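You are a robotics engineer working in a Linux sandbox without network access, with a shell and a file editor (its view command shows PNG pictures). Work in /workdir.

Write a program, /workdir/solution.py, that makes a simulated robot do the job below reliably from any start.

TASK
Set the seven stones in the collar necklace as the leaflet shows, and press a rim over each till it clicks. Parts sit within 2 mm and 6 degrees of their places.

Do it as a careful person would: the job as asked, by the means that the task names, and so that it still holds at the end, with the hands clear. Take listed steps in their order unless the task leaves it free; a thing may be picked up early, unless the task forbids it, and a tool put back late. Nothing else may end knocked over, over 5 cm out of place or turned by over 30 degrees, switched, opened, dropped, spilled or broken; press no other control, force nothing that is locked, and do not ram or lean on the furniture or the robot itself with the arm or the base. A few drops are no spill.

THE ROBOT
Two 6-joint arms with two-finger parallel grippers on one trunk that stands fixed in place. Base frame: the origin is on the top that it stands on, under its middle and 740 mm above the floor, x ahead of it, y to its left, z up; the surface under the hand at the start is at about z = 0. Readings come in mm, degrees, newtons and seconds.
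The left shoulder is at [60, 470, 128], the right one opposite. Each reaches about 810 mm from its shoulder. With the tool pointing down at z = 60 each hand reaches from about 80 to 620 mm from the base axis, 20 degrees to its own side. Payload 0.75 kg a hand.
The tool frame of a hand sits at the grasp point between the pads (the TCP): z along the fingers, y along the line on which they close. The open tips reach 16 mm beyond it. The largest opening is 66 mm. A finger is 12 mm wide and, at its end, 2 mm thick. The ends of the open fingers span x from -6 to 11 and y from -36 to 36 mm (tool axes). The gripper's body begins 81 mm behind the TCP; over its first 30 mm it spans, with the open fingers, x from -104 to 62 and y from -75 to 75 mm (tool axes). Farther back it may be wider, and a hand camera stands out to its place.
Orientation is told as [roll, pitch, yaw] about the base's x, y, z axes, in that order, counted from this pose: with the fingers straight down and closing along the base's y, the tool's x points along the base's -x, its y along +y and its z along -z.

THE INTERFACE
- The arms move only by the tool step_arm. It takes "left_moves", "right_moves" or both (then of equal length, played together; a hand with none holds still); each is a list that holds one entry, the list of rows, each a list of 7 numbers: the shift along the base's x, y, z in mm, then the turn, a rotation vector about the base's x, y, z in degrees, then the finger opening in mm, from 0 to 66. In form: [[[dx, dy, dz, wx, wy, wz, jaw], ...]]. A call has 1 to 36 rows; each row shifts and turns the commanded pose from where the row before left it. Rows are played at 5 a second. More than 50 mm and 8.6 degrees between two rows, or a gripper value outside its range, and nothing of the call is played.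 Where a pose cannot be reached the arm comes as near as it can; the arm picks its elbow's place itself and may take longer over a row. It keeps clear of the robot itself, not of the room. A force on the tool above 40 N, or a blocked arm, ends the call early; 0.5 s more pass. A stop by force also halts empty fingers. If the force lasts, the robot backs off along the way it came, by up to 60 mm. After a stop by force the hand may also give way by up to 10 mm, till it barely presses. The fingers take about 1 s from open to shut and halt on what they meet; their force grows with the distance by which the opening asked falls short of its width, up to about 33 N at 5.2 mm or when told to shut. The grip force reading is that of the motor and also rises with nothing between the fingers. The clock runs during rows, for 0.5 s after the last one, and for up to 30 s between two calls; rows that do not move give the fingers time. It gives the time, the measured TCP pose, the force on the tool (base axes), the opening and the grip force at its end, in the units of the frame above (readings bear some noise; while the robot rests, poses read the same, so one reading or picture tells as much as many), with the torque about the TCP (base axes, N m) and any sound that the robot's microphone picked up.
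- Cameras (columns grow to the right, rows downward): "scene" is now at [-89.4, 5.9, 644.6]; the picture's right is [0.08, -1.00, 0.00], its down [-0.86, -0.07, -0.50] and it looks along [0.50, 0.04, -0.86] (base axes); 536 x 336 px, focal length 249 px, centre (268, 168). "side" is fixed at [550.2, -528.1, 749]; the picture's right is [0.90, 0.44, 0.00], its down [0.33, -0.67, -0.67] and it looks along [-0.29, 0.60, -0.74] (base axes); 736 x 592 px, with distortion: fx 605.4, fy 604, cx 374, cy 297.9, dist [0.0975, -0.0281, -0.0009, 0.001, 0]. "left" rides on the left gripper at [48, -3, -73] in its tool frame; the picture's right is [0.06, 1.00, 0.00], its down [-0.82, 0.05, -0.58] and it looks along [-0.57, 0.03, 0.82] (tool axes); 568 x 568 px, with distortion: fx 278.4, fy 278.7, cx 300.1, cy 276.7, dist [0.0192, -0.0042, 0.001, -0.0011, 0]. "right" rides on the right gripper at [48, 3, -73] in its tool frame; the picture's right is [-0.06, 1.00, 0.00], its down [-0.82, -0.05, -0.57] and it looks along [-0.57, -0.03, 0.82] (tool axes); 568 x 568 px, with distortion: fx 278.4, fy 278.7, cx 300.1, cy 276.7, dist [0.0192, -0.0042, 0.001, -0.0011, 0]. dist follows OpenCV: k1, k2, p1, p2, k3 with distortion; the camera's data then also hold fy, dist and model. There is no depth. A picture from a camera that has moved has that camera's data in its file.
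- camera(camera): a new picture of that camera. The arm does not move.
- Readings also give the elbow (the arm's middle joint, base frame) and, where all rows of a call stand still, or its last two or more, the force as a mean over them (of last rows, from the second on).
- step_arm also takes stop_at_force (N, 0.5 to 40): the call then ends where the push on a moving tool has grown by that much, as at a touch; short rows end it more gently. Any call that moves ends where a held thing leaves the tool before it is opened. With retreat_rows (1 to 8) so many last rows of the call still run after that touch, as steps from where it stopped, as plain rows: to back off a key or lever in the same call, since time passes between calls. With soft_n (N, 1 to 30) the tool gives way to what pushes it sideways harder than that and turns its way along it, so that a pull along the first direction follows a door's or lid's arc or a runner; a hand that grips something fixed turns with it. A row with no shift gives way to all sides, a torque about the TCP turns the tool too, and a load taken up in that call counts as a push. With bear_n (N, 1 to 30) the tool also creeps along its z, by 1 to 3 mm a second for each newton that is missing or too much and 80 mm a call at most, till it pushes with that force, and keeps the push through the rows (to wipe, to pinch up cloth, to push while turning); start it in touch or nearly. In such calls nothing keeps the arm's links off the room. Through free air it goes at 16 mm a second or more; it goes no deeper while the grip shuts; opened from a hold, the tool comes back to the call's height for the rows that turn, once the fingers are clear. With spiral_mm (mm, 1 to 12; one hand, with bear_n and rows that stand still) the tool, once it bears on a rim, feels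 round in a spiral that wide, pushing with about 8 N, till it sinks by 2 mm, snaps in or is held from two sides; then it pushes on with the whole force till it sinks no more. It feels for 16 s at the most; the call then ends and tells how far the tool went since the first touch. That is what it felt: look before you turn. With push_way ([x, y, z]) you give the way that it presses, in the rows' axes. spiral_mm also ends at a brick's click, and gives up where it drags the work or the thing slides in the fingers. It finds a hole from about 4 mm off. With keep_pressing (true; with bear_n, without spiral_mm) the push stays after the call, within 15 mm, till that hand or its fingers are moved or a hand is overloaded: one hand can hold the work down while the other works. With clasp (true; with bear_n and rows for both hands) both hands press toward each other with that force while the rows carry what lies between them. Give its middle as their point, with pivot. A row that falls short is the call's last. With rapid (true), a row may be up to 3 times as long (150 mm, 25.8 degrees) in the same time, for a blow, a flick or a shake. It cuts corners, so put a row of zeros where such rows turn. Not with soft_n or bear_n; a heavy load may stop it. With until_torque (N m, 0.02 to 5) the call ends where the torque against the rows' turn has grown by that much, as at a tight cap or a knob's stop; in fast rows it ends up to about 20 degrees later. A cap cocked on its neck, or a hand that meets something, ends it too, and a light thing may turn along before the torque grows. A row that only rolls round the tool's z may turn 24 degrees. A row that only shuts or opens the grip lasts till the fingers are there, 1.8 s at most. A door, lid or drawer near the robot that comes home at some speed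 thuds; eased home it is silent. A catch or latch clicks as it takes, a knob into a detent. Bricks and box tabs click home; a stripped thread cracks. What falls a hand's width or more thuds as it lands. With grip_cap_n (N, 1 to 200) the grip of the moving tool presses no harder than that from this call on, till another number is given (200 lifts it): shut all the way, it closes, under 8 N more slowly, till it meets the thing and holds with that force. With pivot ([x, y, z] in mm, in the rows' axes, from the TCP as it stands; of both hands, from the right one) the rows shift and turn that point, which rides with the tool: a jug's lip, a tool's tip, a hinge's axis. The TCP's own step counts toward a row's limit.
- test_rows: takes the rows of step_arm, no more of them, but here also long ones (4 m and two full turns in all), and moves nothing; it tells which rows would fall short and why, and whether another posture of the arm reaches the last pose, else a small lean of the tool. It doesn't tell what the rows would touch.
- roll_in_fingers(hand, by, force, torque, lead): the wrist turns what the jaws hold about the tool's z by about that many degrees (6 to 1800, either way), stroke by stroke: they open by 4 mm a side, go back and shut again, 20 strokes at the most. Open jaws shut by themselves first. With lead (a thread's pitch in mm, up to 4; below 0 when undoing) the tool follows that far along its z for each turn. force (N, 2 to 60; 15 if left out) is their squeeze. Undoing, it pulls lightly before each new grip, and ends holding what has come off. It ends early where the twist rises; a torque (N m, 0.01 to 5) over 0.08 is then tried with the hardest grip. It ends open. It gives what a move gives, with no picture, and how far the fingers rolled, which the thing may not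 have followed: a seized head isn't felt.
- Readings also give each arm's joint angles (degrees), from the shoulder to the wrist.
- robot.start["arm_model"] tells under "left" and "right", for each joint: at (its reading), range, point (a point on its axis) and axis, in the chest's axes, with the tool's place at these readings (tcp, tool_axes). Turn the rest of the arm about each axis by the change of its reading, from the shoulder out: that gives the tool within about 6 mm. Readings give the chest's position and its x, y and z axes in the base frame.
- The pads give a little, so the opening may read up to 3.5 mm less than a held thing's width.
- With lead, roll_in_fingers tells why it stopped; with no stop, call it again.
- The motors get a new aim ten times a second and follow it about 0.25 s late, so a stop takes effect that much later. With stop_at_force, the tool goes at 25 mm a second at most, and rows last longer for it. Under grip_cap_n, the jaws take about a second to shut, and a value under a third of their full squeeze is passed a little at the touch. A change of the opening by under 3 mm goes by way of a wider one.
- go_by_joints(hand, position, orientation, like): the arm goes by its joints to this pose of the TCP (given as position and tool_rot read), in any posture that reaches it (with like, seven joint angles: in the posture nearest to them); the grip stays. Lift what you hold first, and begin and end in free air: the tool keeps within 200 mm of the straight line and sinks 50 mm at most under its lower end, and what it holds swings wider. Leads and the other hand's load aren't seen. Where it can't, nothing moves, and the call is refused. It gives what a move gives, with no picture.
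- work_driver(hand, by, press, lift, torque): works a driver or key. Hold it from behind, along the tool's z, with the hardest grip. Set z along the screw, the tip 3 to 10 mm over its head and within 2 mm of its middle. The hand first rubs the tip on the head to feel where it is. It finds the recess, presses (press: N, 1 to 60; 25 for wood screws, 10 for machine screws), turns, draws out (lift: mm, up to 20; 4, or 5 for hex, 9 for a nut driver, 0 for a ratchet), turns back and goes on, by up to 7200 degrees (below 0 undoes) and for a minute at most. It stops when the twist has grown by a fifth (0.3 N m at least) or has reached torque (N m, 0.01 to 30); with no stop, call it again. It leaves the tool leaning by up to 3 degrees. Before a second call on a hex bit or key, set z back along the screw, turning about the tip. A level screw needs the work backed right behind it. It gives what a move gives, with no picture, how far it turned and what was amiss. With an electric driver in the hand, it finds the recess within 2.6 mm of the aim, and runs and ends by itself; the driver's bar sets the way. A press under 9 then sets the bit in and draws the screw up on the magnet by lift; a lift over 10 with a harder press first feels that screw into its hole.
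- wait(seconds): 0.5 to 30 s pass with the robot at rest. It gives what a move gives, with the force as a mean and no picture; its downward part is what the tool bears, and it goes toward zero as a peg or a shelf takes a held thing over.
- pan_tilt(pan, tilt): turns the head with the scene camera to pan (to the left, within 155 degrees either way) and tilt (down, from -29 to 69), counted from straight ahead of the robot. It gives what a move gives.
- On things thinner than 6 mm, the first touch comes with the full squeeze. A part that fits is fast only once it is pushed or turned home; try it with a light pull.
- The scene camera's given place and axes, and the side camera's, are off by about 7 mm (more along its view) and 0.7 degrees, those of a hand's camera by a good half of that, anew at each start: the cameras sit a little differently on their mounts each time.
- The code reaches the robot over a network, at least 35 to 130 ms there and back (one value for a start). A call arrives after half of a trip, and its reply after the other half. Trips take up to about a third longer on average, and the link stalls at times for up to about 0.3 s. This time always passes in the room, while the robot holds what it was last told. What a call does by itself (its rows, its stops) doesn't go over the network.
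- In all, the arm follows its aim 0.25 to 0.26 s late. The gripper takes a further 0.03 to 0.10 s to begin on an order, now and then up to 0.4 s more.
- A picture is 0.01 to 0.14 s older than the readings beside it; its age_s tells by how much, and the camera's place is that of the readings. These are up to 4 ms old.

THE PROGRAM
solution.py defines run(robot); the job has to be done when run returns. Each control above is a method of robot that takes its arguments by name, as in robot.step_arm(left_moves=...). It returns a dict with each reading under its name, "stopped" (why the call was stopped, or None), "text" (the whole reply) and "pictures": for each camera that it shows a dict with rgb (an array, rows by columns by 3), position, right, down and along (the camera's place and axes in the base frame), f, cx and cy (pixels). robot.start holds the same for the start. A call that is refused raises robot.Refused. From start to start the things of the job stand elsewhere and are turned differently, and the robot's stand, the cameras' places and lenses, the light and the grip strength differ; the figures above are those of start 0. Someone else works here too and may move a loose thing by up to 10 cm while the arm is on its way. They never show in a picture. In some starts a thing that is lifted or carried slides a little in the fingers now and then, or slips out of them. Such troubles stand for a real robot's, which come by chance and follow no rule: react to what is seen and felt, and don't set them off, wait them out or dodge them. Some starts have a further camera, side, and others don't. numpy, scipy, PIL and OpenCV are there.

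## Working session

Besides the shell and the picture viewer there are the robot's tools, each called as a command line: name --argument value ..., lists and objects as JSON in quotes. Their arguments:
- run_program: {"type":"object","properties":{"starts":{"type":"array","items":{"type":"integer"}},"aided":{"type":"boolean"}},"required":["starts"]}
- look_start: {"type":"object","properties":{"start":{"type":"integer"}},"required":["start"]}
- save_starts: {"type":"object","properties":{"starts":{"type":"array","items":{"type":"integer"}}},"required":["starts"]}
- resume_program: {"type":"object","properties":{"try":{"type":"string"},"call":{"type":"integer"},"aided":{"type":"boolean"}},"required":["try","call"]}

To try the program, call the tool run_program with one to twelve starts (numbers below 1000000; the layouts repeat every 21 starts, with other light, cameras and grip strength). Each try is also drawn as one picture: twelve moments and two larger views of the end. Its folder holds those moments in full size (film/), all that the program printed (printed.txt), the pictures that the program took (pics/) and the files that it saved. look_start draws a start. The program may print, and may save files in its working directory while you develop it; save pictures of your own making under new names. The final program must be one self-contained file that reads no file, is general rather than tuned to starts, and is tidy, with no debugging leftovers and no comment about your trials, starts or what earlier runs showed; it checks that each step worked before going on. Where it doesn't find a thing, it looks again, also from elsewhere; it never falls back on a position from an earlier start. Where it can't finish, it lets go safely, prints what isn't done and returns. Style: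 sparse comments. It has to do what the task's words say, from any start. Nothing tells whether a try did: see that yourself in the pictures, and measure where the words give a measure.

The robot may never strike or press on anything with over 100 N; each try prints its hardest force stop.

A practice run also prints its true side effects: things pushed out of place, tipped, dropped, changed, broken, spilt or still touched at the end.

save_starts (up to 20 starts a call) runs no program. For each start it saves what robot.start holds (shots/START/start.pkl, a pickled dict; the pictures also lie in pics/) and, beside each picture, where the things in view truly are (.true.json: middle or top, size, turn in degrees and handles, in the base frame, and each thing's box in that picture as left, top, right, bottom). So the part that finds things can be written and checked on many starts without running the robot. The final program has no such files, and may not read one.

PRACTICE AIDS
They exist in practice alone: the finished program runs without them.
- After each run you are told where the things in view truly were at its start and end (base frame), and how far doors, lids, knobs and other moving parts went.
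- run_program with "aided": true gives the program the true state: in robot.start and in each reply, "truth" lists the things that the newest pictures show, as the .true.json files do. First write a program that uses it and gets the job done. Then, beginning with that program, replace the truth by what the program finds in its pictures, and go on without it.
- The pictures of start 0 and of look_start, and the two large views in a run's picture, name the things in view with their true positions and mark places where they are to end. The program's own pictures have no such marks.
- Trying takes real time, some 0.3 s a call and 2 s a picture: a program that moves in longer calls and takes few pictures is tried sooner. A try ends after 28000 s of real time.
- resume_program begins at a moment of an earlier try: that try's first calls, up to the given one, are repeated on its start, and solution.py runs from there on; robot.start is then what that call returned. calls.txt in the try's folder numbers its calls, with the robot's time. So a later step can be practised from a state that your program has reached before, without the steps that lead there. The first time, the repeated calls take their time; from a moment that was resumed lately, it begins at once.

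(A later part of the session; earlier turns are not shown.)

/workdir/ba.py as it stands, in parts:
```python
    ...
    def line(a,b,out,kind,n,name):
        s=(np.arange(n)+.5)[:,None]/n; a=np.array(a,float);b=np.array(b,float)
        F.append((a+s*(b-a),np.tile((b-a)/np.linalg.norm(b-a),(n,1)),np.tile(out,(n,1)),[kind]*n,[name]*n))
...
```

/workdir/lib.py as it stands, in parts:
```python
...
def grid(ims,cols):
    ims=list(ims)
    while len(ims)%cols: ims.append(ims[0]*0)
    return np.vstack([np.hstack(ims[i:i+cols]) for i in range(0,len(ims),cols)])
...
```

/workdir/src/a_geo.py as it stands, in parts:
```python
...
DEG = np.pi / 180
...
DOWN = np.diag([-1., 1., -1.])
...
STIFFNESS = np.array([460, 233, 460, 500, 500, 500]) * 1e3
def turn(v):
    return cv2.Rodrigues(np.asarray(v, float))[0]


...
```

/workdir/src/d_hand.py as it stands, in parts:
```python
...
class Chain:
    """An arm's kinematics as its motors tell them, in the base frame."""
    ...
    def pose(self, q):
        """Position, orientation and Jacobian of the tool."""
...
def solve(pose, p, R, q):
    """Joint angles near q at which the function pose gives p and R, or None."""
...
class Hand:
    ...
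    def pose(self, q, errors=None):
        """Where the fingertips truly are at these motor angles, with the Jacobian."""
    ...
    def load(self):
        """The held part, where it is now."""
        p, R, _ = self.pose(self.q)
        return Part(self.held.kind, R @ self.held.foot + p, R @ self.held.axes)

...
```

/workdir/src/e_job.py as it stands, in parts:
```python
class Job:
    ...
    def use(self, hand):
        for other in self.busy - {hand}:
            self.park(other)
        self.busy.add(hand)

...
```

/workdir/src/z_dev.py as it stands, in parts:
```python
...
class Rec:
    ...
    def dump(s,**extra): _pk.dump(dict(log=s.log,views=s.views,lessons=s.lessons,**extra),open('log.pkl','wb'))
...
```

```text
truly, at the end (base frame, mm): turquoise cabochon middle [214.0, -36.0, 44.0], turned 48.0 degrees; carnelian cabochon middle [221.0, 1.0, 43.0], turned 120.0 degrees; carnelian cabochon middle [224.0, -72.0, 43.0], turned -155.0 degrees; moonstone cabochon middle [244.0, -97.0, 43.0], turned -111.0 degrees; moonstone cabochon middle [239.0, 27.0, 43.0], turned 179.0 degrees; lapis cabochon middle [263.0, 45.0, 43.0], turned -145.0 degrees; lapis cabochon middle [269.0, -113.0, 43.0], turned 20.0 degrees; large bezel rim middle [214.0, -36.0, 41.0], turned 78.0 degrees; medium bezel rim middle [224.0, -72.0, 41.0], turned 103.0 degrees; medium bezel rim middle [221.0, 1.0, 41.0], turned 53.0 degrees; small bezel rim middle [251.0, -298.0, 20.0], turned 90.0 degrees; small bezel rim middle [263.0, 45.0, 41.0], turned 36.0 degrees; small bezel rim middle [244.0, -97.0, 41.0], turned 138.0 degrees; small bezel rim middle [239.0, 27.0, 41.0], turned 61.0 degrees; purple cloth middle [327.0, -473.0, 0.0], its own corners [[199.0, -343.0, 1.0], [195.0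, -592.0, 1.0], [447.0, -599.0, 1.0], [451.0, -350.0, 2.0]], 100% lying open; collar setting block middle [288.0, -33.0, 24.0], turned -88.0 degrees
22  0.44 -1.5 ] [1.2, 3.7, 7.8]
  release at [-47.52 -63.16  37.37] tips [-47.65 -62.95  40.97]
    281 move r d=20.0 miss [ 0.62  0.84 -0.35] F [1.6, 2.8, -1.1] 
  282 look r  tips [-46.51 -62.2   61.17] yaw 137 lean [ 0.09 -0.1 ] corr [-0.06 -0.29  0.42] 107 0.67 blk [-0.25 -0.81  0.48] op 32.8
  fit seated small rim shift [-0.08 -0.04  0.  ] share 0.73 truth-model [-0.08  0.59  0.7 ] tilt 0
282 t=576 PICK right small rim [ -35.45 -228.92   16.2 ] 
    283 move r d=168.1 miss [ 0.27 -0.34 -1.13] F [5.1, 5.6, -1.9] 
  284 look r  tips [ -35.43 -229.47   42.35] yaw 90 lean [-0.14 -0.21] corr [ 0.04 -0.3  -0.01] 387 0.62 blk [-0.3  -1.16  0.43] op 34.9
    285 move r d=22.2 miss [-0.51  0.67 -0.67] F [3.9, 5.8, -2.9] 
  hold small rim [ -35.19 -229.09   16.2 ] tilt 0 offset [ 0.28 -0.48  3.35] op 24.8
286 t=585 INSERT right 0 [-23.19  77.54  37.3 ]
    287 move r d=309.2 miss [0.93 2.58 9.32] F [-9.0, -21.2, -3.3] 
  288 look r  tips [-22.88  79.96  68.39] yaw 24 lean [0.13 0.92] corr [-0.01 -0.25  0.31] 176 0.83 blk [-0.14 -0.98  0.31] op 24.8
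  fit check_load small rim shift [-0.09 -0.15  0.  ] share 0.79 truth-model [ 0.13  0.1  -0.04] tilt 3
    289 move r d=20.8 miss [ 0.43 -0.98  0.02] F [-7.8, -20.8, -5.2] 
  290 look r  tips [-22.25  76.86  47.73] yaw 24 lean [0.24 0.14] corr [ 0.22 -0.33  0.05] 146 0.81 blk [-0.13 -0.88  0.29] op 24.8
    291 move r d=1.2 miss [0.63 0.54 0.89] F [-0.6, -2.2, 0.2] 
    292 move r d=1.3 miss [-0.27 -0.81 -4.08] F [2.8, 8.3, 0.7] 
   TEXT 293 heard: snap
    293 move r d=4.2 miss [-0.43 -0.51 -6.6 ] F [9.6, 28.4, 3.5] 
    294 move r d=6.6 miss [-1.18 -1.35 -7.1 ] F [11.6, 29.8, 3.2] 
    295 move r d=7.3 miss [-0.53 -1.51 -5.6 ] F [5.4, 10.6, -2.7] 
    296 move r d=5.8 miss [-0.46 -1.28 -5.78] F [-7.4, -15.8, -8.3] 
    297 move r d=5.9 miss [ 0.01 -0.97 -5.98] F [3.8, 12.4, -4.1] 
    298 move r d=6.0 miss [-0.19 -1.37 -5.88] F [10.0, 23.3, -0.5] 
the right hand does not settle
298 t=610 RECOVER right small rim 
298 t=610 PUT_DOWN right 
   TEXT 299 stopped in row 11 (right hand): the force on the tool passed its limit at 40 N (the readings are from after the stop); the commanded pose is now the measured one
Not done: the right arm was stopped: stopped in row 11 (right hand): the force on the tool passed its limit at 40 N (the readings are from after the stop); the commanded pose is now the measured one
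    300 move r d=368.3 miss [ 1.29  3.7  14.72] F [2.8, 4.2, 6.2] 
END calls 300 pics 74 sim 618 real 806 cpu 21

start 16: the program ran to its end; ended at 596 s after 301 calls; force stops 0; side effects: none; picture: runs/012_start16/film.png
truly, at the start (base frame, mm): turquoise cabochon middle [199.0, 217.0, 14.0], turned -116.0 degrees; carnelian cabochon middle [340.0, 248.0, 22.0], turned 127.0 degrees; carnelian cabochon middle [340.0, 124.0, 22.0], turned 164.0 degrees; moonstone cabochon middle [250.0, 209.0, 22.0], turned -159.0 degrees; moonstone cabochon middle [250.0, 117.0, 22.0], turned -122.0 degrees; lapis cabochon middle [250.0, 163.0, 22.0], turned -85.0 degrees; lapis cabochon middle [250.0, 255.0, 22.0], turned -48.0 degrees; large bezel rim middle [340.0, -226.0, 20.0], turned 90.0 degrees; medium bezel rim middle [340.0, -164.0, 20.0], turned 90.0 degrees; medium bezel rim middle [340.0, -288.0, 20.0], turned 90.0 degrees; small bezel rim middle [250.0, -295.0, 20.0], turned 90.0 degrees; small bezel rim middle [250.0, -249.0, 20.0], turned 90.0 degrees; small bezel rim middle [250.0, -203.0, 20.0], turned 90.0 degrees; small bezel rim middle [250.0, -157.0, 20.0], turned 90.0 degrees; collar setting block middle [285.0, -20.0, 24.0], turned -90.0 degrees; green work board middle [325.0, -20.0, 8.0], turned -90.0 degrees
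truly, at the end (base frame, mm): turquoise cabochon middle [211.0, -20.0, 44.0], turned -112.0 degrees; carnelian cabochon middle [219.0, 17.0, 43.0], turned 118.0 degrees; carnelian cabochon middle [219.0, -56.0, 43.0], turned -157.0 degrees; moonstone cabochon middle [238.0, -82.0, 43.0], turned -113.0 degrees; moonstone cabochon middle [238.0, 43.0, 43.0], turned 176.0 degrees; lapis cabochon middle [263.0, 59.0, 43.0], turned -152.0 degrees; lapis cabochon middle [263.0, -98.0, 43.0], turned 17.0 degrees; large bezel rim middle [211.0, -20.0, 41.0], turned 75.0 degrees; medium bezel rim middle [219.0, -56.0, 41.0], turned 101.0 degrees; medium bezel rim middle [219.0, 16.0, 41.0], turned 50.0 degrees; small bezel rim middle [263.0, -99.0, 41.0], turned 149.0 degrees; small bezel rim middle [263.0, 59.0, 41.0], turned 24.0 degrees; small bezel rim middle [238.0, -82.0, 41.0], turned 137.0 degrees; small bezel rim middle [238.0, 42.0, 41.0], turned 58.0 degrees; purple cloth middle [327.0, -473.0, 0.0], its own corners [[199.0, -343.0, 1.0], [195.0, -592.0, 1.0], [447.0, -599.0, 1.0], [451.0, -350.0, 2.0]], 100% lying open; collar setting block middle [285.0, -20.0, 24.0], turned -90.0 degrees
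t [0.68 0.05 0.  ] share 0.79 truth-model [1.28 0.72 0.01] tilt 2
    276 move r d=14.7 miss [-0.38 -0.29  0.58] F [-8.1, -20.4, -4.9] 
  277 look r  tips [-22.78  78.41  48.01] yaw 24 lean [-0.13  0.01] corr [ 0.1  -0.02 -0.18] 137 0.77 blk [ 0.12 -0.22 -0.12] op 25.2
    278 move r d=1.0 miss [-0.    0.6   1.05] F [-4.9, -12.1, -3.6] 
   TEXT 279 heard: snap
    279 move r d=8.6 miss [-0.91  0.25  0.02] F [-10.7, -21.5, -8.2] contact
  release at [-22.95  78.84  36.83] tips [-22.98  78.86  39.91]
    281 move r d=20.0 miss [ 0.03  0.58 -6.35] F [11.4, 24.4, 2.7] 
  282 look r  tips [-23.08  79.32  53.71] yaw 24 lean [-0.2  -0.39] corr [-0.08 -0.02 -0.07] 163 0.81 blk [ 0.18 -0.11 -0.03] op 33.0
  fit seated small rim shift [0.05 0.4  0.  ] share 0.83 truth-model [0.07 0.24 0.7 ] tilt 0
282 t=556 PICK right small rim [ -35.33 -274.98   16.2 ] 
    283 move r d=354.7 miss [ 0.53  0.6  -1.33] F [5.0, 3.6, -3.6] 
  284 look r  tips [ -34.49 -274.42   41.82] yaw 90 lean [-0.36 -0.46] corr [ 0.02 -0.02  0.26] 380 0.55 blk [ 0.02 -0.27 -0.12] op 35.0
    285 move r d=21.6 miss [ 0.23  0.03 -0.23] F [5.3, 1.9, -3.7] 
    286 move r d=0.8 miss [0.5  0.46 0.07] F [6.7, 5.6, -2.1] 
  hold small rim [ -35.15 -274.89   16.2 ] tilt 0 offset [0.26 0.3  3.07] op 25.2
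287 t=568 INSERT right 6 [-22.44 -79.1   37.3 ]
    288 move r d=199.9 miss [-0.21 -0.58  3.17] F [0.0, 0.0, -2.2] 
  289 look r  tips [-22.67 -79.64  61.57] yaw 156 lean [0.1  0.37] corr [ 0.07 -0.41 -0.05] 84 0.58 blk [ 0.03 -0.22 -0.09] op 24.8
  fit check_load small rim shift [0.08 0.11 0.  ] share 0.77 truth-model [-0.57  0.72 -0.5 ] tilt 1
    290 move r d=14.2 miss [-0.3  -0.06 -0.48] F [0.9, 1.1, -2.5] 
  291 look r  tips [-22.83 -78.94  46.64] yaw 156 lean [-0.09 -0.01] corr [-0.1  -0.14  0.06] 74 0.56 blk [ 0.08 -0.22 -0.05] op 24.8
    292 move r d=6.8 miss [0.27 0.31 2.09] F [-3.2, -3.1, -0.7] contact
    294 PRESS 2 [ 0.37 -0.45 -0.2 ] [-0.4, 0.0, 5.8]
   TEXT 295 heard: snap
    296 PRESS 5 [-0.19 -0.06 -0.95] [3.2, 5.9, 10.9]
  release at [-21.83 -79.34  37.73] tips [-22.09 -79.2   40.79]
    298 move r d=20.0 miss [-0.27  0.71  1.49] F [2.2, 4.7, 0.6] 
  299 look r  tips [-22.21 -78.89  62.25] yaw 156 lean [0.1  0.04] corr [-0.11 -0.61 -0.09] 105 0.69 blk [ 0.23 -0.73  0.16] op 33.0
  fit seated small rim shift [-0.09  0.24  0.  ] share 0.69 truth-model [-0.16  0.66  0.7 ] tilt 0
    301 move r d=239.7 miss [0.73 1.04 2.34] F [-6.0, -3.4, -4.1] 
END calls 301 pics 79 sim 596 real 803 cpu 20

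start 17: the program ran to its end; ended at 644 s after 318 calls; force stops 0; side effects: none; picture: runs/012_start17/film.png
truly, at the start (base frame, mm): turquoise cabochon middle [418.0, 177.0, 14.0], turned 165.0 degrees; carnelian cabochon middle [340.0, 298.0, 22.0], turned 127.0 degrees; carnelian cabochon middle [340.0, 174.0, 22.0], turned 164.0 degrees; moonstone cabochon middle [250.0, 259.0, 22.0], turned -159.0 degrees; moonstone cabochon middle [250.0, 167.0, 22.0], turned -122.0 degrees; lapis cabochon middle [250.0, 213.0, 22.0], turned -85.0 degrees; lapis cabochon middle [250.0, 305.0, 22.0], turned -48.0 degrees; large bezel rim middle [340.0, -176.0, 20.0], turned 90.0 degrees; medium bezel rim middle [340.0, -114.0, 20.0], turned 90.0 degrees; medium bezel rim middle [340.0, -238.0, 20.0], turned 90.0 degrees; small bezel rim middle [250.0, -245.0, 20.0], turned 90.0 degrees; small bezel rim middle [250.0, -199.0, 20.0], turned 90.0 degrees; small bezel rim middle [250.0, -153.0, 20.0], turned 90.0 degrees; small bezel rim middle [250.0, -107.0, 20.0], turned 90.0 degrees; collar setting block middle [285.0, 30.0, 24.0], turned -90.0 degrees; green work board middle [325.0, 30.0, 8.0], turned -90.0 degrees
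truly, at the end (base frame, mm): turquoise cabochon middle [211.0, 31.0, 44.0], turned 180.0 degrees; carnelian cabochon middle [220.0, 66.0, 43.0], turned 116.0 degrees; carnelian cabochon middle [219.0, -6.0, 43.0], turned -157.0 degrees; moonstone cabochon middle [238.0, -32.0, 43.0], turned -113.0 degrees; moonstone cabochon middle [238.0, 92.0, 43.0], turned 176.0 degrees; lapis cabochon middle [263.0, 109.0, 43.0], turned -149.0 degrees; lapis cabochon middle [263.0, -49.0, 43.0], turned 19.0 degrees; large bezel rim middle [211.0, 30.0, 41.0], turned 75.0 degrees; medium bezel rim middle [219.0, -6.0, 41.0], turned 100.0 degrees; medium bezel rim middle [219.0, 67.0, 41.0], turned 35.0 degrees; small bezel rim middle [263.0, -49.0, 41.0], turned 156.0 degrees; small bezel rim middle [263.0, 109.0, 41.0], turned 24.0 degrees; small bezel rim middle [238.0, -32.0, 41.0], turned 136.0 degrees; small bezel rim middle [238.0, 93.0, 41.0], turned 41.0 degrees; purple cloth middle [327.0, -423.0, 0.0], its own corners [[199.0, -293.0, 1.0], [195.0, -542.0, 1.0], [447.0, -549.0, 1.0], [451.0, -300.0, 2.0]], 100% lying open; collar setting block middle [285.0, 30.0, 24.0], turned -90.0 degrees
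.73 truth-model [-0.79 -0.42 -0.19] tilt 1
    293 move l d=10.5 miss [-0.39  0.84  0.42] F [-2.1, 3.0, -2.2] 
  294 look l  tips [-20.4   79.66  46.71] yaw -156 lean [-0.07  0.13] corr [-0.11  0.35 -0.35] 78 0.72 blk [ 0.54  0.27 -0.23] op 24.7
   TEXT 295 heard: snap
    295 move l d=7.5 miss [0.   0.09 0.94] F [-3.8, 6.3, -5.2] contact
  release at [-21.48  79.39  37.73] tips [-20.34  79.87  40.14]
    297 move l d=20.0 miss [-0.44 -0.91 -0.02] F [3.0, -3.2, -1.1] 
  298 look l  tips [-20.66  79.17  59.71] yaw -156 lean [-0.15 -0.03] corr [-0.05 -0.1  -0.19] 99 0.76 blk [ 0.59  0.19 -0.21] op 32.2
  fit seated small rim shift [-0.79 -0.28  0.  ] share 0.75 truth-model [-0.58 -0.13  0.7 ] tilt 0
298 t=596 PICK right small rim [ -35.28 -274.83   16.2 ] 
    300 move l d=241.0 miss [-1.74 -0.88  0.82] F [-2.2, 2.1, -1.0] 
    301 move r d=138.2 miss [-0.68 -2.87 -2.79] F [1.3, 1.2, -4.2] 
  302 look r  tips [ -35.98 -277.93   40.05] yaw 90 lean [-0.17 -0.57] corr [-0.17  0.02 -0.15] 373 0.58 blk [ 0.45 -0.18 -0.18] op 34.8
    303 move r d=20.1 miss [ 0.2  -0.73  0.45] F [5.7, 7.7, -1.1] 
    304 move r d=1.6 miss [ 0.48  0.26 -0.17] F [-0.6, 0.9, -3.0] 
  hold small rim [ -35.12 -275.1    16.2 ] tilt 0 offset [0.45 0.49 3.03] op 24.7
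305 t=616 INSERT right 6 [-22.1  -78.97  37.3 ]
    306 move r d=200.1 miss [-1.    0.13  2.46] F [-5.4, -12.1, -5.1] 
  307 look r  tips [-23.67 -78.24  60.71] yaw 156 lean [0.14 0.34] corr [-0.24 -0.11 -0.27] 86 0.76 blk [ 0.54 -0.18 -0.08] op 24.7
  fit check_load small rim shift [-0.26  0.16  0.  ] share 0.79 truth-model [0.25 0.4  0.32] tilt 1
    308 move r d=13.5 miss [-1.64  0.51 -0.76] F [-3.3, -7.1, -3.8] 
  309 look r  tips [-23.93 -78.48  46.46] yaw 156 lean [-0.1  -0.17] corr [ 0.11 -0.19 -0.08] 75 0.69 blk [ 0.57 -0.15 -0.05] op 24.7
    310 move r d=2.1 miss [ 0.32 -0.06 -0.41] F [-3.3, -7.3, -3.0] 
    311 move r d=7.1 miss [0.08 0.   1.32] F [-0.9, -4.6, -1.9] contact
   TEXT 312 heard: snap
    313 PRESS 2 [-0.2  -0.49 -1.29] [1.0, 5.1, 8.7]
  release at [-21.96 -79.54  36.83] tips [-22.24 -79.38  39.86]
    315 move r d=20.0 miss [ 0.2   0.24 -0.  ] F [0.6, 3.6, -1.9] 
  316 look r  tips [-21.71 -78.11  60.28] yaw 156 lean [-0.08  0.35] corr [-0.17  0.09 -0.18] 106 0.78 blk [ 0.66 -0.15 -0.1 ] op 32.2
  fit seated small rim shift [-0.58  0.16  0.  ] share 0.87 truth-model [-0.22 -0.02  0.7 ] tilt 0
    318 move r d=241.4 miss [0.92 1.66 1.73] F [4.2, 2.7, 3.0] 
END calls 318 pics 79 sim 644 real 814 cpu 19
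```

```bash
cd /workdir && for s in 2 3 4 5 6 7 11 12 13 14 16 17; do echo == $s; grep -v -E '^\s+[0-9]+ (move|look|PRESS)|^  (hold|release|fit|survey)|PICK|INSERT|heard: snap|PUT_DOWN|CALIB|fingers True|END' runs/012_start$s/printed.txt | cut -c1-200; done; grep -c LOST runs/01[12]_start*/printed.txt
```

```text
== 2
the right hand does not settle
219 t=432 RECOVER right medium rim 
the small rim did not click
341 t=672 RECOVER right small rim 
== 3
the right hand cannot reach [-50. -40. 170.]
the small rim is no longer where it was
219 t=447 RECOVER left small rim 
== 4
   TEXT 218 stopped in row 9 (right hand): the held thing left the tool; the commanded pose is now the measured one
the right arm was stopped: stopped in row 9 (right hand): the held thing left the tool; the commanded pose is now the measured one
218 t=433 RECOVER right small rim 
== 5
== 6
== 7
the left hand does not settle
75 t=146 RECOVER left carnelian 
the right hand does not settle
187 t=403 RECOVER right lapis 
== 11
== 12
== 13
the carnelian does not sit in its place
53 t=96 RECOVER left carnelian 
== 14
the right hand does not settle
120 t=244 RECOVER right moonstone 
the small rim is no longer where it was
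242 t=497 RECOVER left small rim 
the right hand does not settle
298 t=610 RECOVER right small rim 
   TEXT 299 stopped in row 11 (right hand): the force on the tool passed its limit at 40 N (the readings are from after the stop); the commanded pose is now the measured one
Not done: the right arm was stopped: stopped in row 11 (right hand): the force on the tool passed its limit at 40 N (the readings are from after the stop); the commanded pose is now the measured one
== 16
the turquoise does not sit in its place
36 t=64 RECOVER left turquoise 
== 17
the right hand does not settle
183 t=351 RECOVER right medium rim 
runs/011_start1/printed.txt:0
runs/011_start10/printed.txt:0
runs/011_start8/printed.txt:0
runs/011_start9/printed.txt:0
runs/012_start11/printed.txt:0
runs/012_start12/printed.txt:0
runs/012_start13/printed.txt:0
runs/012_start14/printed.txt:0
runs/012_start16/printed.txt:0
runs/012_start17/printed.txt:0
runs/012_start2/printed.txt:0
runs/012_start3/printed.txt:0
runs/012_start4/printed.txt:0
runs/012_start5/printed.txt:0
runs/012_start6/printed.txt:0
runs/012_start7/printed.txt:0
```

```bash
cd /workdir && show(){ echo "=== $1 $2-$3"; awk -v a=$2 -v b=$3 '{for(i=1;i<=2;i++) if($i ~ /^[0-9]+$/){n=$i+0;break}} n>=a && n<=b' runs/$1/printed.txt | cut -c1-170; }; show 012_start4 208 232; show 012_start3 206 226; show 012_start13 42 62; show 012_start16 28 42; show 012_start2 205 222
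```

```text
=== 012_start4 208-232
    209 move r d=20.0 miss [ 0.96  1.01 -3.24] F [0.9, 3.6, -1.5] 
  210 look r  tips [-65.09 -36.24  56.65] yaw 115 lean [-0.11 -0.18] corr [-0.46  0.22  0.09] 129 0.63 blk [-0.19  0.25  0.15] op 37.4
  fit seated medium rim shift [-0.43  0.64  0.  ] share 0.47 truth-model [0.04 0.27 0.7 ] tilt 0
210 t=415 PICK right small rim [ -35.42 -137.37   16.2 ] 
    211 move r d=106.2 miss [-0.76 -1.38 -0.62] F [-2.5, -3.7, -2.8] 
  212 look r  tips [ -35.96 -138.54   42.71] yaw 75 lean [-0.03 -0.43] corr [-0.16  0.1  -0.01] 305 0.67 blk [-0.1   0.09  0.06] op 35.0
    213 move r d=22.6 miss [0.77 0.53 0.4 ] F [6.5, 8.6, 1.1] 
    214 move r d=1.7 miss [-0.84 -0.24 -0.19] F [-2.9, -2.4, -2.5] 
  hold small rim [ -35.08 -136.96   16.2 ] tilt 0 offset [0.08 0.54 3.  ] op 24.8
215 t=426 INSERT right 1 [-47.36  62.43  37.3 ]
    216 move r d=203.7 miss [0.92 1.78 7.05] F [-9.6, -21.7, -4.8] 
  217 look r  tips [-46.46  63.75  65.51] yaw 43 lean [0.34 0.54] corr [-0.04 -0.09  0.03] 221 0.91 blk [-0.1   0.19  0.06] op 24.8
  fit check_load small rim shift [-1.13 -0.99  0.  ] share 0.70 truth-model [ 0.5   0.27 -3.51] tilt 1
217 t=431 PUT_DOWN right 
   TEXT 218 stopped in row 9 (right hand): the held thing left the tool; the commanded pose is now the measured one
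the right arm was stopped: stopped in row 9 (right hand): the held thing left the tool; the commanded pose is now the measured one
218 t=433 RECOVER right small rim 
  release at None tips [-8.3  29.73 62.82]
    220 move r d=66.0 miss [ 0.03  2.94 14.62] F [-5.8, -11.9, -3.6] 
  221 look r  tips [ -9.23  34.91 144.76] yaw 83 lean [0.98 1.58] corr [-0.06  0.2   0.1 ] 337 0.75 blk [-0.04  0.2   0.06] op 65.6
  survey [('small ', -9, 35, 32, 0), ('small ', -36, -229, 16, 0), ('small ', -35, -275, 16, 0), ('small ', -35, -183, 16, 0)]
221 t=438 PICK left small rim [-9.21 35.46 32.5 ] 
    222 move r d=327.0 miss [-1.88 -0.24  2.44] F [4.3, 2.9, 3.0] 
    223 move l d=283.2 miss [-1.51  2.13 -4.25] F [-4.8, 9.5, -4.8] 
  224 look l  tips [-10.75  37.52  55.14] yaw -90 lean [-0.14  0.42] corr [ 0.03 -0.44 -0.22] 212 0.63 blk [-0.04  0.23  0.05] op 35.0
    225 move l d=18.8 miss [-0.44 -0.7  -3.34] F [8.8, -16.1, 1.1] 
    226 move l d=2.5 miss [-0.57  0.22  0.21] F [6.2, -11.9, 1.3] 
  hold small rim [-9.45 35.87 32.5 ] tilt 0 offset [-0.    0.34  3.18] op 24.8
227 t=455 INSERT left 1 [-47.3   62.57  37.3 ]
    228 move l d=51.4 miss [0.73 1.3  0.09] F [-0.1, 1.0, -2.8] 
  229 look l  tips [-46.62  63.39  57.96] yaw -136 lean [-0.13 -0.09] corr [ 0.07  0.03 -0.18] 75 0.60 blk [-0.02  0.2   0.01] op 24.8
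  fit check_load small rim shift [-0.01 -0.21  0.  ] share 0.54 truth-model [-0.38 -0.38  0.22] tilt 0
    230 move l d=10.5 miss [-0.04 -0.67 -0.3 ] F [-4.2, 6.8, -3.8] 
  231 look l  tips [-47.2   61.53  46.85] yaw -136 lean [-0.01  0.15] corr [ 0.06 -0.09 -0.26] 76 0.58 blk [ 0.    0.15 -0.02] op 24.8
    232 move l d=1.2 miss [ 0.27 -0.16  0.16] F [7.2, -12.2, 2.0] 
=== 012_start3 206-226
  206 look r  tips [-63.85 -37.45  60.13] yaw 115 lean [-0.01 -0.05] corr [0.04 0.61 0.16] 112 0.46 blk [-0.09 -0.2   0.08] op 29.8
  fit check_load medium rim shift [0.1  0.24 0.  ] share 0.56 truth-model [ 0.12  0.89 -0.48] tilt 0
    207 move r d=12.3 miss [ 0.16  0.22 -0.76] F [-2.6, -10.7, -2.9] 
  208 look r  tips [-65.47 -37.56  47.14] yaw 115 lean [-0.1  -0.14] corr [-0.22  0.09 -0.04] 102 0.38 blk [-0.16 -0.2   0.16] op 29.8
    209 move r d=6.7 miss [-0.16  0.38  3.79] F [-5.6, -23.1, -3.5] contact
    211 PRESS 2 [ 0.08  0.04 -0.67] [-4.3, -17.1, 0.2]
   TEXT 212 heard: snap
    213 PRESS 5 [ 0.07 -0.75 -2.44] [-2.0, -12.2, 3.4]
  release at [-66.03 -37.11  37.46] tips [-65.72 -37.74  41.12]
    215 move r d=20.0 miss [-1.25 -0.72 -5.31] F [-0.9, -0.7, -4.1] 
  216 look r  tips [-67.74 -38.29  55.78] yaw 115 lean [-0.2  -0.61] corr [0.12 0.03 0.26] 134 0.49 blk [-0.25 -0.28  0.22] op 37.8
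  fit seated medium rim shift [-0.5   0.52  0.  ] share 0.54 truth-model [ 0.05 -0.13  0.7 ] tilt 0
216 t=436 PICK left small rim [-74.4  -16.01  47.44] 
    217 move r d=274.0 miss [ 0.   -0.86 -0.39] F [3.0, 5.0, 3.7] 
    218 move l d=318.4 miss [ 0.29 -0.75  0.04] F [2.0, -7.2, 0.5] 
  219 look l  tips [-76.33 -16.18  74.66] yaw 45 lean [-0.32 -0.01] corr [-0.34  0.23  0.23] 338 0.93 blk [-0.23 -0.19  0.1 ] op 35.1
  survey [('small ', -35, -229, 16, 0), ('small ', -35, -275, 16, 0), ('small ', -35, -183, 16, 0), ('small ', -35, -137, 16, 0)]
the small rim is no longer where it was
219 t=447 RECOVER left small rim 
219 t=447 PICK left small rim [ -35.21 -137.22   16.2 ] 
    220 move l d=131.7 miss [1.52 0.16 0.33] F [2.2, -7.1, 0.9] 
  221 look l  tips [ -34.86 -137.03   43.82] yaw 60 lean [-0.1  -0.08] corr [-0.26 -0.11  0.41] 253 0.59 blk [-0.23 -0.27  0.08] op 35.1
    222 move l d=23.6 miss [1.23 0.3  3.24] F [-7.5, 20.7, -4.1] 
    223 move l d=4.4 miss [ 0.25 -0.92  3.53] F [-1.6, 3.9, -0.8] 
    224 move l d=3.7 miss [-0.28  0.78 -1.26] F [-4.3, 9.1, -3.4] 
    225 move l d=1.5 miss [-0.36  0.68 -4.13] F [7.9, -22.2, 1.4] 
    226 move l d=4.2 miss [-0.02  1.22 -3.86] F [6.1, -15.0, 0.1] 
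=== 012_start13 42-62
    42 move l d=1.6 miss [ 0.91 -0.14 -0.48] F [5.8, -4.2, -0.7] 
  hold carnelian [ 55.19 268.14  16.2 ] tilt 0 offset [ 0.15 -0.87  1.82] op 23.4
43 t=79 INSERT left 2 [-65.96  36.83  37.8 ]
    44 move l d=263.5 miss [ 0.95  2.42 -0.71] F [-0.3, 3.0, -2.3] 
  45 look l  tips [-64.55  38.74  50.86] yaw -115 lean [-0.07  0.3 ] corr [-0.04  0.19  0.08] 159 0.61 blk [-0.03  0.47 -0.02] op 23.4
  fit check_load carnelian shift [-0.15  1.46  0.  ] share 0.73 truth-model [-0.51 -0.89 -0.04] tilt 2
    46 move l d=7.4 miss [ 0.89  0.04 -0.03] F [2.2, -4.3, -1.4] 
  47 look l  tips [-65.38  36.46  44.12] yaw -115 lean [ 0.11 -0.13] corr [0.22 0.19 0.22] 155 0.61 blk [-0.06  0.43 -0.04] op 23.4
    48 move l d=1.0 miss [0.78 0.39 0.21] F [1.2, -3.5, 0.1] 
    49 move l d=0.9 miss [ 0.52 -0.28 -0.22] F [2.8, -6.9, 0.5] 
    50 move l d=4.5 miss [ 0.27 -0.44  2.57] F [5.3, -9.3, 5.5] contact
  release at [-65.72  36.4   40.38] tips [-66.05  35.7   42.2 ]
    52 move l d=20.0 miss [-0.74  0.22 -0.25] F [-3.6, 5.6, -4.7] 
  53 look l  tips [-66.69  36.08  61.85] yaw -115 lean [-0.04  0.03] corr [ 0.08 -0.23 -0.24] 195 0.77 blk [-0.09  0.14 -0.03] op 31.9
  fit seated carnelian shift [-0.35 -1.71  0.  ] share 0.86 truth-model [ 0.01 -0.52 -0.8 ] tilt 6
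the carnelian does not sit in its place
53 t=96 RECOVER left carnelian 
53 t=96 PICK left carnelian [-66.37  34.81  37.8 ] 
    54 move l d=3.5 miss [-0.31 -0.77  0.13] F [-0.7, 1.4, -2.0] 
  55 look l  tips [-67.19  34.49  65.15] yaw -60 lean [ 0.02 -0.03] corr [ 0.25 -0.01  0.03] 446 0.79 blk [-0.17  0.04  0.03] op 33.8
    56 move l d=5.9 miss [-0.42  0.62 -1.5 ] F [-3.1, 8.1, -5.1] 
  57 look l  tips [-66.39  35.82  58.28] yaw -90 lean [-0.07  0.34] corr [-0.01 -0.38 -0.16] 401 0.69 blk [-0.16  0.02  0.03] op 33.8
    58 move l d=15.8 miss [ 0.13 -1.03  1.28] F [-2.5, 4.4, -3.1] 
    59 move l d=2.5 miss [0.17 0.39 0.31] F [-4.8, 8.0, -3.4] 
  hold carnelian [-66.62  34.84  39.58] tilt 7 offset [ 0.66 -0.43  2.38] op 23.2
60 t=110 PUT_DOWN left 
    61 move l d=87.7 miss [0.57 1.74 0.86] F [0.9, -2.3, -0.1] 
  62 look l  tips [ -3.01 -26.44  46.95] yaw -90 lean [ 0.24 -0.1 ] corr [ 0.06  0.1  -0.01] 128 0.46 blk [-0.15  0.01  0.02] op 23.2
=== 012_start16 28-42
  28 look l  tips [-74.74   0.04  50.94] yaw -90 lean [ 0.08 -0.11] corr [-0.02  0.1  -0.02] 348 0.79 blk [-0.09  0.19 -0.03] op 28.6
  fit check_load turquoise shift [-0.16  0.22  0.  ] share 0.91 truth-model [-0.26  0.02 -0.31] tilt 0
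    29 move l d=6.1 miss [-0.24 -0.87  1.11] F [-3.5, 12.8, -3.3] 
  30 look l  tips [-74.4   -2.03  46.2 ] yaw -90 lean [-0.06  0.13] corr [ 0.13  0.09 -0.07] 338 0.78 blk [-0.09  0.17 -0.03] op 28.6
    31 move l d=1.8 miss [ 0.45 -0.63  2.07] F [-2.4, 3.4, 0.1] 
    32 move l d=2.2 miss [ 0.08 -0.58  1.21] F [-3.4, 10.7, -2.1] 
    33 move l d=5.7 miss [ 0.7  -1.91  2.81] F [-2.9, 8.5, -0.8] contact
  release at [-73.48  -1.69  40.6 ] tips [-73.48  -2.76  43.23]
    35 move l d=20.0 miss [ 0.02 -1.09 -7.9 ] F [4.7, -16.3, -1.4] 
  36 look l  tips [-73.17  -3.68  55.33] yaw -90 lean [-0.2   0.38] corr [0.07 0.11 0.2 ] 399 0.81 blk [-0.04  0.26  0.02] op 37.1
  fit seated turquoise shift [ 0.24 -1.99  0.  ] share 0.75 truth-model [ 0.04 -2.24 -0.8 ] tilt 7
the turquoise does not sit in its place
36 t=64 RECOVER left turquoise 
36 t=64 PICK right turquoise [-73.81  -1.75  37.8 ] 
    37 move l d=312.5 miss [ 0.93 -1.58  2.83] F [1.1, -0.1, 3.2] 
    38 move r d=307.3 miss [-0.4  -2.22 -2.03] F [-1.0, -3.7, -2.2] 
  39 look r  tips [-72.01  -4.39  62.61] yaw 45 lean [-0.28 -0.71] corr [ 2.17 -0.23 -0.26] 546 0.88 blk [-0.11  0.16  0.01] op 38.8
    40 move r d=4.5 miss [-0.49  0.83 -0.32] F [0.3, 4.0, -1.7] 
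  41 look r  tips [-74.52  -1.92  58.84] yaw 90 lean [ 0.42 -0.25] corr [-0.18 -1.06 -0.74] 410 0.76 blk [-0.13  0.14  0.02] op 38.8
    42 move r d=16.1 miss [-0.61 -0.88  0.69] F [-4.8, -8.8, -2.4] 
=== 012_start2 205-222
    205 move r d=2.6 miss [ 0.87 -0.34  1.06] F [0.6, 2.1, -2.4] 
    206 move r d=1.4 miss [ 0.64 -1.07 -0.72] F [-1.8, 0.4, -1.4] 
  hold medium rim [  55.26 -268.27   16.2 ] tilt 0 offset [-0.92  1.84  2.47] op 29.8
207 t=410 INSERT right 2 [-66.19  36.26  37.3 ]
    208 move r d=330.7 miss [ 1.34 -0.21  4.13] F [-3.7, -9.1, -3.9] 
  209 look r  tips [-65.43  35.37  62.19] yaw 65 lean [0.05 0.19] corr [-0.22  0.25  0.15] 242 0.85 blk [-0.25  0.02  0.11] op 29.8
  fit check_load medium rim shift [0.41 0.65 0.  ] share 0.69 truth-model [0.04 0.79 0.28] tilt 1
    210 move r d=15.5 miss [-0.42 -0.64  2.64] F [-5.0, -13.4, -2.8] 
  211 look r  tips [-67.29  34.26  48.9 ] yaw 65 lean [0.2  0.07] corr [-0.1  -0.12 -0.4 ] 238 0.85 blk [-0.28  0.03  0.13] op 29.8
    212 move r d=2.3 miss [ 0.58  0.82 -1.61] F [3.4, 6.9, 0.0] 
    213 move r d=1.9 miss [-0.02 -0.52 -2.68] F [-0.8, -2.7, -3.0] 
    214 move r d=2.7 miss [-0.33 -0.78 -3.56] F [6.5, 16.4, 1.0] 
    215 move r d=3.7 miss [-0.21 -0.59 -1.99] F [-3.4, -6.2, -2.8] 
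    216 move r d=2.1 miss [ 0.22  0.05 -2.62] F [7.4, 16.6, 1.7] 
    217 move r d=2.6 miss [ 0.05 -0.37 -3.01] F [4.7, 12.8, -0.2] 
    218 move r d=3.0 miss [-0.34 -1.37 -2.81] F [6.9, 15.7, 1.0] 
    219 move r d=3.2 miss [-0.88 -1.27  0.03] F [0.3, 0.5, -2.2] 
the right hand does not settle
219 t=432 RECOVER right medium rim 
219 t=432 PUT_DOWN right 
    220 move r d=63.7 miss [-0.62 -1.62  1.16] F [3.9, 5.8, 0.8] 
  221 look r  tips [-5.75 25.62 46.93] yaw 90 lean [ 0.03 -0.1 ] corr [-0.44 -0.28  0.32] 187 0.71 blk [-0.25  0.12  0.09] op 29.8
    222 move r d=11.9 miss [-0.12 -0.12  1.01] F [7.4, 12.8, 2.8] contact
  release at [-5.96 26.67 33.54] tips [-5.95 25.4  36.02]
```

```bash
cd /workdir && cat lib.py | head -60; cat mk.sh; nproc; cat > t20.py <<'EOF'
import pickle,glob,sys,numpy as np
exec(open('src/a_geo.py').read()); exec(open('src/b_edge.py').read()); exec(open('src/c_bench.py').read()); exec(open('src/d_hand.py').read())
np.set_printoptions(precision=2,suppress=True,linewidth=200)
out=[]
for d in sorted(glob.glob('runs/01[012]_start*')):
    s=int(d.split('start')[1]); L=pickle.load(open(d+'/log.pkl','rb')); st=pickle.load(open(f'shots/{s}/start.pkl','rb'))
    for name in('left','right'):
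        ch=Chain(st,name)
        p=np.array(st[name+'_position'],float); R=Rotation.from_euler('xyz',st[name+'_tool_rot'],degrees=True).as_matrix()@DOWN
        q=solve(ch.pose,p,R,ch.rest); aims=[]; byn={}; stopped=False
        for n,k,a,r in L['log']:
            if k=='step_arm' and name+'_moves' in a:
                for row in a[name+'_moves'][0]:
                    p=p+row[:3]; R=turn(np.array(row[3:6])*DEG)@R
                    aims.append((p,R))
                if r['stopped'] or 'commanded pose is now' in r['text']: stopped=True
                if stopped: break
                byn[n]=(len(aims),r)
        prev=None
        for n,h,q0,goal,q1,learn in L['lessons']:
            if h!=name or n not in byn: continue
            i,r=byn[n]
            lead=solve(ch.pose,*aims[i-2],q1); rest=solve(ch.pose,*aims[i-1],q1)
            out.append(dict(s=s,h=name,n=n,q0=q0,goal=goal,q=q1,learn=learn,lead=lead,rest=rest,J=ch.pose(q1)[2],F=r[name+'_ft_force'],M=r[name+'_moment'],ja=r[name+'_joint angles']))
pickle.dump(out,open('lessons.pkl','wb')); print(len(out))
EOF
python3 t20.py
```

```text
import pickle,json,time,glob
import os
exec(''.join(open(f).read() for f in sorted(glob.glob('/workdir/src/[a-y]_*.py'))))
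np.set_printoptions(precision=2,suppress=True,linewidth=200)
def save(n,im): cv2.imwrite('/workdir/pics/'+n,np.ascontiguousarray(np.clip(im,0,255).astype(np.uint8)[...,::-1]))
def mk(d):
    v=View.__new__(View); v.__dict__=d; return v
def short(n): return n.replace(' cabochon','').replace(' bezel','')
def grid(ims,cols):
    ims=list(ims)
    while len(ims)%cols: ims.append(ims[0]*0)
    return np.vstack([np.hstack(ims[i:i+cols]) for i in range(0,len(ims),cols)])
def loadrun(run):
    D=pickle.load(open(f'/workdir/runs/{run}/log.pkl','rb'))
    files=sorted((f for f in glob.glob(f'/workdir/runs/{run}/pics/*.png') if not os.path.basename(f).startswith('000')),key=lambda f:int(os.path.basename(f).split('_')[0]))
    cams=[(n,r) for n,k,a,r in D['log'] if r.get('pictures')]
    assert len(files)==len(cams),(len(files),len(cams))
    D['file']={n:f for (n,r),f in zip(cams,files)}; D['reply']={n:r for n,k,a,r in D['log']}
    return D
def viewof(D,rec):
    n,h,tag,p,R,gain,tips,tool,opening=rec[:9]
    pic=dict(D['reply'][n]['pictures'][h]); pic['rgb']=cv2.imread(D['file'][n])[...,::-1]
    v=View(pic); v.rgb*=gain
    v=v.placed(p,R)
    return v.without(s@tool.T+tips for s in finger_solids(opening)) if h!='scene' else v
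def zoom(v,X,half=70,s=3,pts=(),text='',gamma=.8):
    c=np.round(v.project(np.array(X,float))).astype(int)
    im=np.pad(v.rgb,((400,400),(400,400),(0,0)))[c[1]+400-half:c[1]+400+half,c[0]+400-half:c[0]+400+half]
    im=cv2.resize(255*(np.clip(im,0,255)/255)**gamma,None,fx=s,fy=s,interpolation=cv2.INTER_CUBIC)
    im=np.ascontiguousarray(np.clip(im,0,255).astype(np.uint8))
    for uv,col in pts:
        for u in uv: cv2.circle(im,tuple(np.int32((u-c+half+.5)*s*8-4)),9,col,-1,cv2.LINE_AA,3)
    im=np.ascontiguousarray(im[::-1,::-1]); cv2.putText(im,text,(3,14),0,.45,(255,255,0),1,cv2.LINE_AA); return im
#!/bin/bash
cd /workdir; cat src/[a-z]_*.py $1 > solution.py; python -m py_compile solution.py
2
2943
```

```bash
cd /workdir && cat > t21.py <<'EOF'
import pickle,numpy as np
import matplotlib; matplotlib.use('Agg'); import matplotlib.pyplot as plt
D=pickle.load(open('lessons.pkl','rb')); DEG=np.pi/180
S=sorted({d['s'] for d in D})
fig,ax=plt.subplots(3,4,figsize=(18,11))
for c,(s,h) in enumerate([(14,'right'),(2,'right'),(3,'left'),(10,'right')]):
    E=[d for d in D if d['s']==s and d['h']==h and d['learn']]
    lever=np.array([d['J'][2,1] for d in E])
    for r,j in enumerate((1,2,0)):
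        e=np.array([(d['lead']-d['q'])[j] for d in E])/DEG; mv=np.array([(d['q']-d['q0'])[j] for d in E])/DEG
        x=abs(lever) if j!=2 else np.array([d['J'][2,2] for d in E])
        big=abs(mv)>.8
        ax[r,c].scatter(x,e,c=np.where(big,np.sign(mv),np.sign(mv)*.4),cmap='coolwarm',vmin=-1,vmax=1,s=np.where(big,30,12),edgecolors='k',linewidths=.3); ax[r,c].set_title(f'{s} {h} joint {j}'); ax[r,c].grid()
plt.tight_layout(); plt.savefig('pics/fr.png',dpi=70)
EOF
python3 t21.py
```

```text
Traceback (most recent call last):
  File "/workdir/t21.py", line 2, in <module>
    import matplotlib; matplotlib.use('Agg'); import matplotlib.pyplot as plt
    ^^^^^^^^^^^^^^^^^
ModuleNotFoundError: No module named 'matplotlib'
```

```bash
cd /workdir && cat > plot.py <<'EOF'
import numpy as np,cv2
def scatter(x,y,col,title='',size=(400,300),xl=None,yl=None,rad=3):
    W,H=size; im=np.full((H,W,3),255,np.uint8); x=np.asarray(x,float); y=np.asarray(y,float)
    xl=xl or (x.min()-1e-6,x.max()+1e-6); yl=yl or (y.min()-1e-6,y.max()+1e-6)
    X=lambda v:int(35+(v-xl[0])/(xl[1]-xl[0])*(W-45)); Y=lambda v:int(H-18-(v-yl[0])/(yl[1]-yl[0])*(H-36))
    def ticks(a,b):
        s=10**np.floor(np.log10((b-a)/4)); s*=[k for k in(1,2,5,10) if (b-a)/(s*k)<9][0]; return np.arange(np.ceil(a/s),np.floor(b/s)+1)*s
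    for t in ticks(*xl): cv2.line(im,(X(t),15),(X(t),H-18),(220,)*3); cv2.putText(im,'%g'%t,(X(t)-10,H-4),0,.35,(0,0,0),1,cv2.LINE_AA)
    for t in ticks(*yl): cv2.line(im,(35,Y(t)),(W-10,Y(t)),(220,)*3); cv2.putText(im,'%g'%round(t,6),(1,Y(t)+3),0,.35,(0,0,0),1,cv2.LINE_AA)
    for a,b,c in zip(x,y,col): cv2.circle(im,(X(a),Y(b)),rad,tuple(map(int,c)),-1,cv2.LINE_AA)
    cv2.putText(im,title,(40,12),0,.45,(0,0,0),1,cv2.LINE_AA); return im
def sheet(ims,cols,name):
    ims=list(ims)
    while len(ims)%cols: ims.append(ims[0]*0+255)
    cv2.imwrite('/workdir/pics/'+name,np.vstack([np.hstack(ims[i:i+cols]) for i in range(0,len(ims),cols)])[...,::-1])
EOF
cat > t21.py <<'EOF'
import pickle,numpy as np
from plot import *
D=pickle.load(open('lessons.pkl','rb')); DEG=np.pi/180
ims=[]
for j in (1,2,0):
  for c,(s,h) in enumerate([(14,'right'),(2,'right'),(3,'left')]):
    E=[d for d in D if d['s']==s and d['h']==h and d['learn']]
    lever=np.array([d['J'][2,1] for d in E])
    e=np.array([(d['lead']-d['q'])[j] for d in E])/DEG; mv=np.array([(d['q']-d['q0'])[j] for d in E])/DEG
    x=abs(lever)
    col=[((220,0,0) if m>.8 else (255,170,120) if m>.05 else (0,0,220) if m<-.8 else (120,190,255) if m<-.05 else (150,150,150)) for m in mv]
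    ims.append(scatter(x,e,col,f'{s} {h} joint {j}'))
sheet(ims,3,'fr.png')
EOF
python3 t21.py
```

```text
(no output)
```

View /workdir/pics/fr.png

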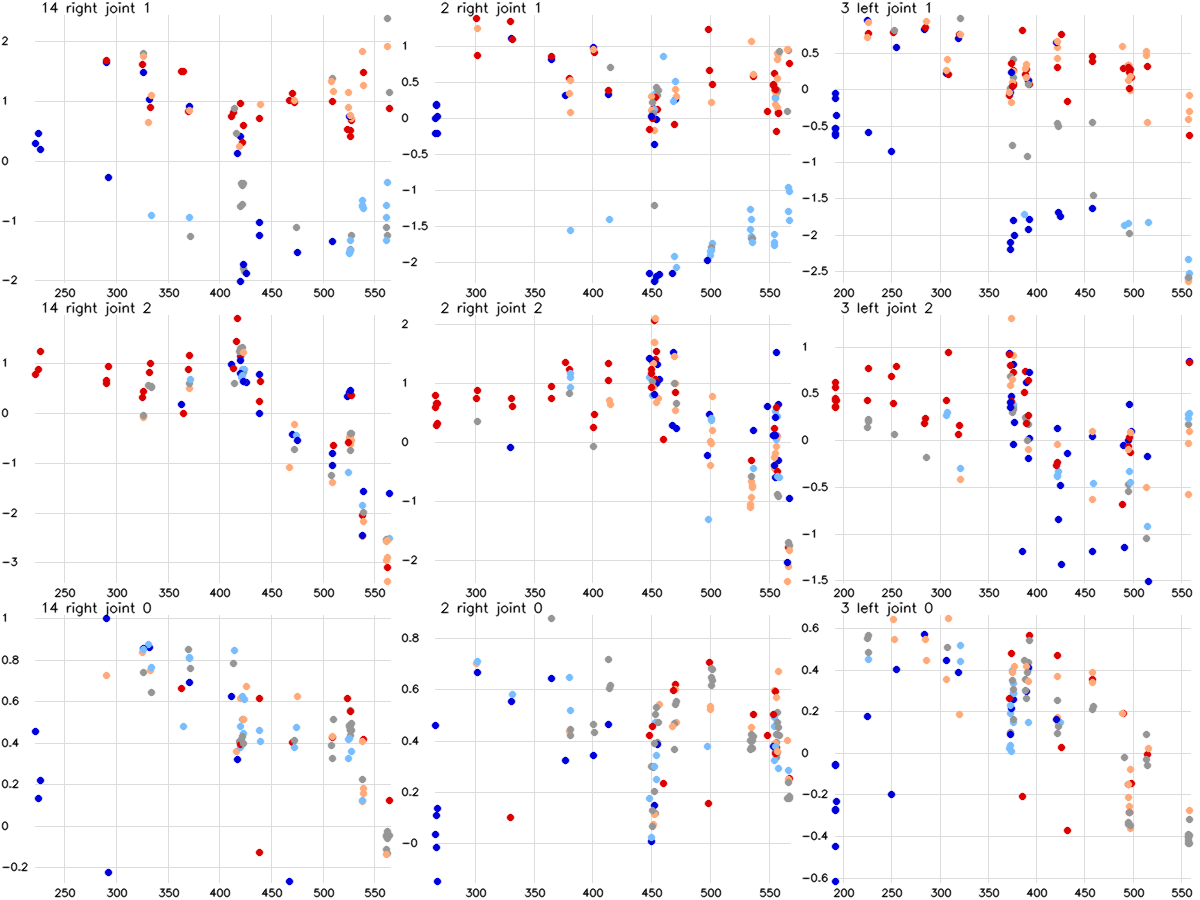

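```bash
cd /workdir && cat > t22.py <<'EOF'
from lib import *
from plot import *
from scipy.optimize import least_squares
D=pickle.load(open('lessons.pkl','rb'))
ims=[]; allres=[]
for s,h in [(14,'right'),(2,'right'),(3,'left'),(10,'right'),(7,'left'),(16,'left')]:
    st=pickle.load(open(f'shots/{s}/start.pkl','rb')); ch=Chain(st,h)
    E=[d for d in D if d['s']==s and d['h']==h and d['learn']]
    q=np.array([d['q'] for d in E]); J=np.array([d['J'] for d in E])
    tau=np.array([d['J'].T@np.r_[d['F'],np.array(d['M'])*1000] for d in E])
    P=[ch.pose(d['rest'])[:2] for d in E]
    def aims(o,key='rest'):
        out=[]
        for d in E:
            p,R=ch.pose(d[key])[:2]; out.append(solve(ch.pose,p+o[:3],R@turn(o[3:]*DEG),d[key]))
        return np.array(out)
    o=np.zeros(6)
    for it in range(3):
        A=aims(o); Ji=np.array([np.linalg.inv(ch.pose(a)[2]) for a in A]); Rr=np.array([p[1] for p in P])
        G=np.concatenate([Ji[:,:,:3],Ji[:,:,3:]@Rr*DEG],2)
        N=len(E); rows=[];y=[]
        X=np.zeros((N,6,6+6+6+3))
        X[:,:,:6]=G
        for j in range(6): X[:,j,6+j]=1; X[:,j,12+j]=tau[:,j]/STIFFNESS[j]
        X[:,1,18]=J[:,2,1]/300; X[:,1,19]=J[:,2,2]/300; X[:,2,20]=J[:,2,2]/300
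        w=np.array([1,1,.5,1,.5,.5])
        c=np.linalg.lstsq((X*w[None,:,None]).reshape(N*6,-1),((q-A)*w).ravel(),rcond=None)[0]; o=o+c[:6]
    res=(q-A-X@c)/DEG
    print(s,h,'off',o,'k',c[12:18],'sag',c[18:]/DEG,'res',res.std(0))
    L=aims(o,'lead'); lev=abs(J[:,2,1])
    mv=np.array([(d['q']-d['q0']) for d in E])/DEG
    col=lambda j:[((220,0,0) if m>.8 else (255,170,120) if m>.05 else (0,0,220) if m<-.8 else (120,190,255) if m<-.05 else (150,150,150)) for m in mv[:,j]]
    if len(ims)<9:
        ims.append(scatter(lev,res[:,1],col(1),f'{s} {h} shoulder: aim model minus torque'))
        ims.append(scatter(lev,(L-A)[:,1]/DEG-tau[:,1]*c[13]/STIFFNESS[1]/DEG,col(1),'shoulder lead from torque'))
        ims.append(scatter(res[:,1],res[:,2],col(1),'shoulder vs elbow residual'))
sheet(ims,3,'fr.png')
EOF
python3 t22.py
```

```text
14 right off [ -0.53  -2.04  10.94   0.04  -4.66 -26.58] k [ 0.34 -0.09  0.02  0.11  0.34  2.64] sag [-1.44  2.73 -0.41] res [0.09 0.23 0.26 0.09 0.21 0.16]
2 right off [ -2.97  -0.19  10.57   1.15   5.23 279.15] k [ 0.24 -0.08  0.02  0.52  0.38 -2.09] sag [-1.27  4.24 -2.5 ] res [0.1  0.2  0.31 0.08 0.23 0.14]
3 left off [  -0.8    -0.73    4.19   -4.44   -3.08 -355.75] k [ 0.56 -0.02  0.    0.35  0.54 -2.17] sag [-1.07  1.74 -0.38] res [0.1  0.16 0.21 0.1  0.18 0.15]
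10 right off [  0.43  -0.06   6.61  -1.43  -1.78 147.95] k [-0.06 -0.23  0.06  0.85  0.13 14.41] sag [-1.29  2.58 -0.47] res [0.09 0.14 0.14 0.07 0.18 0.13]
7 left off [   0.08    1.25    8.65   -0.85    8.71 -298.29] k [ 0.08  0.04  0.11  1.71  0.37 -3.03] sag [-0.88  1.07  1.03] res [0.1  0.22 0.39 0.09 0.28 0.17]
16 left off [  0.51  -0.31   7.99   3.74  -2.16 435.92] k [ 0.39 -0.14  0.1   0.36  0.6  16.7 ] sag [-1.47  3.16 -0.4 ] res [0.09 0.2  0.2  0.1  0.17 0.16]
```

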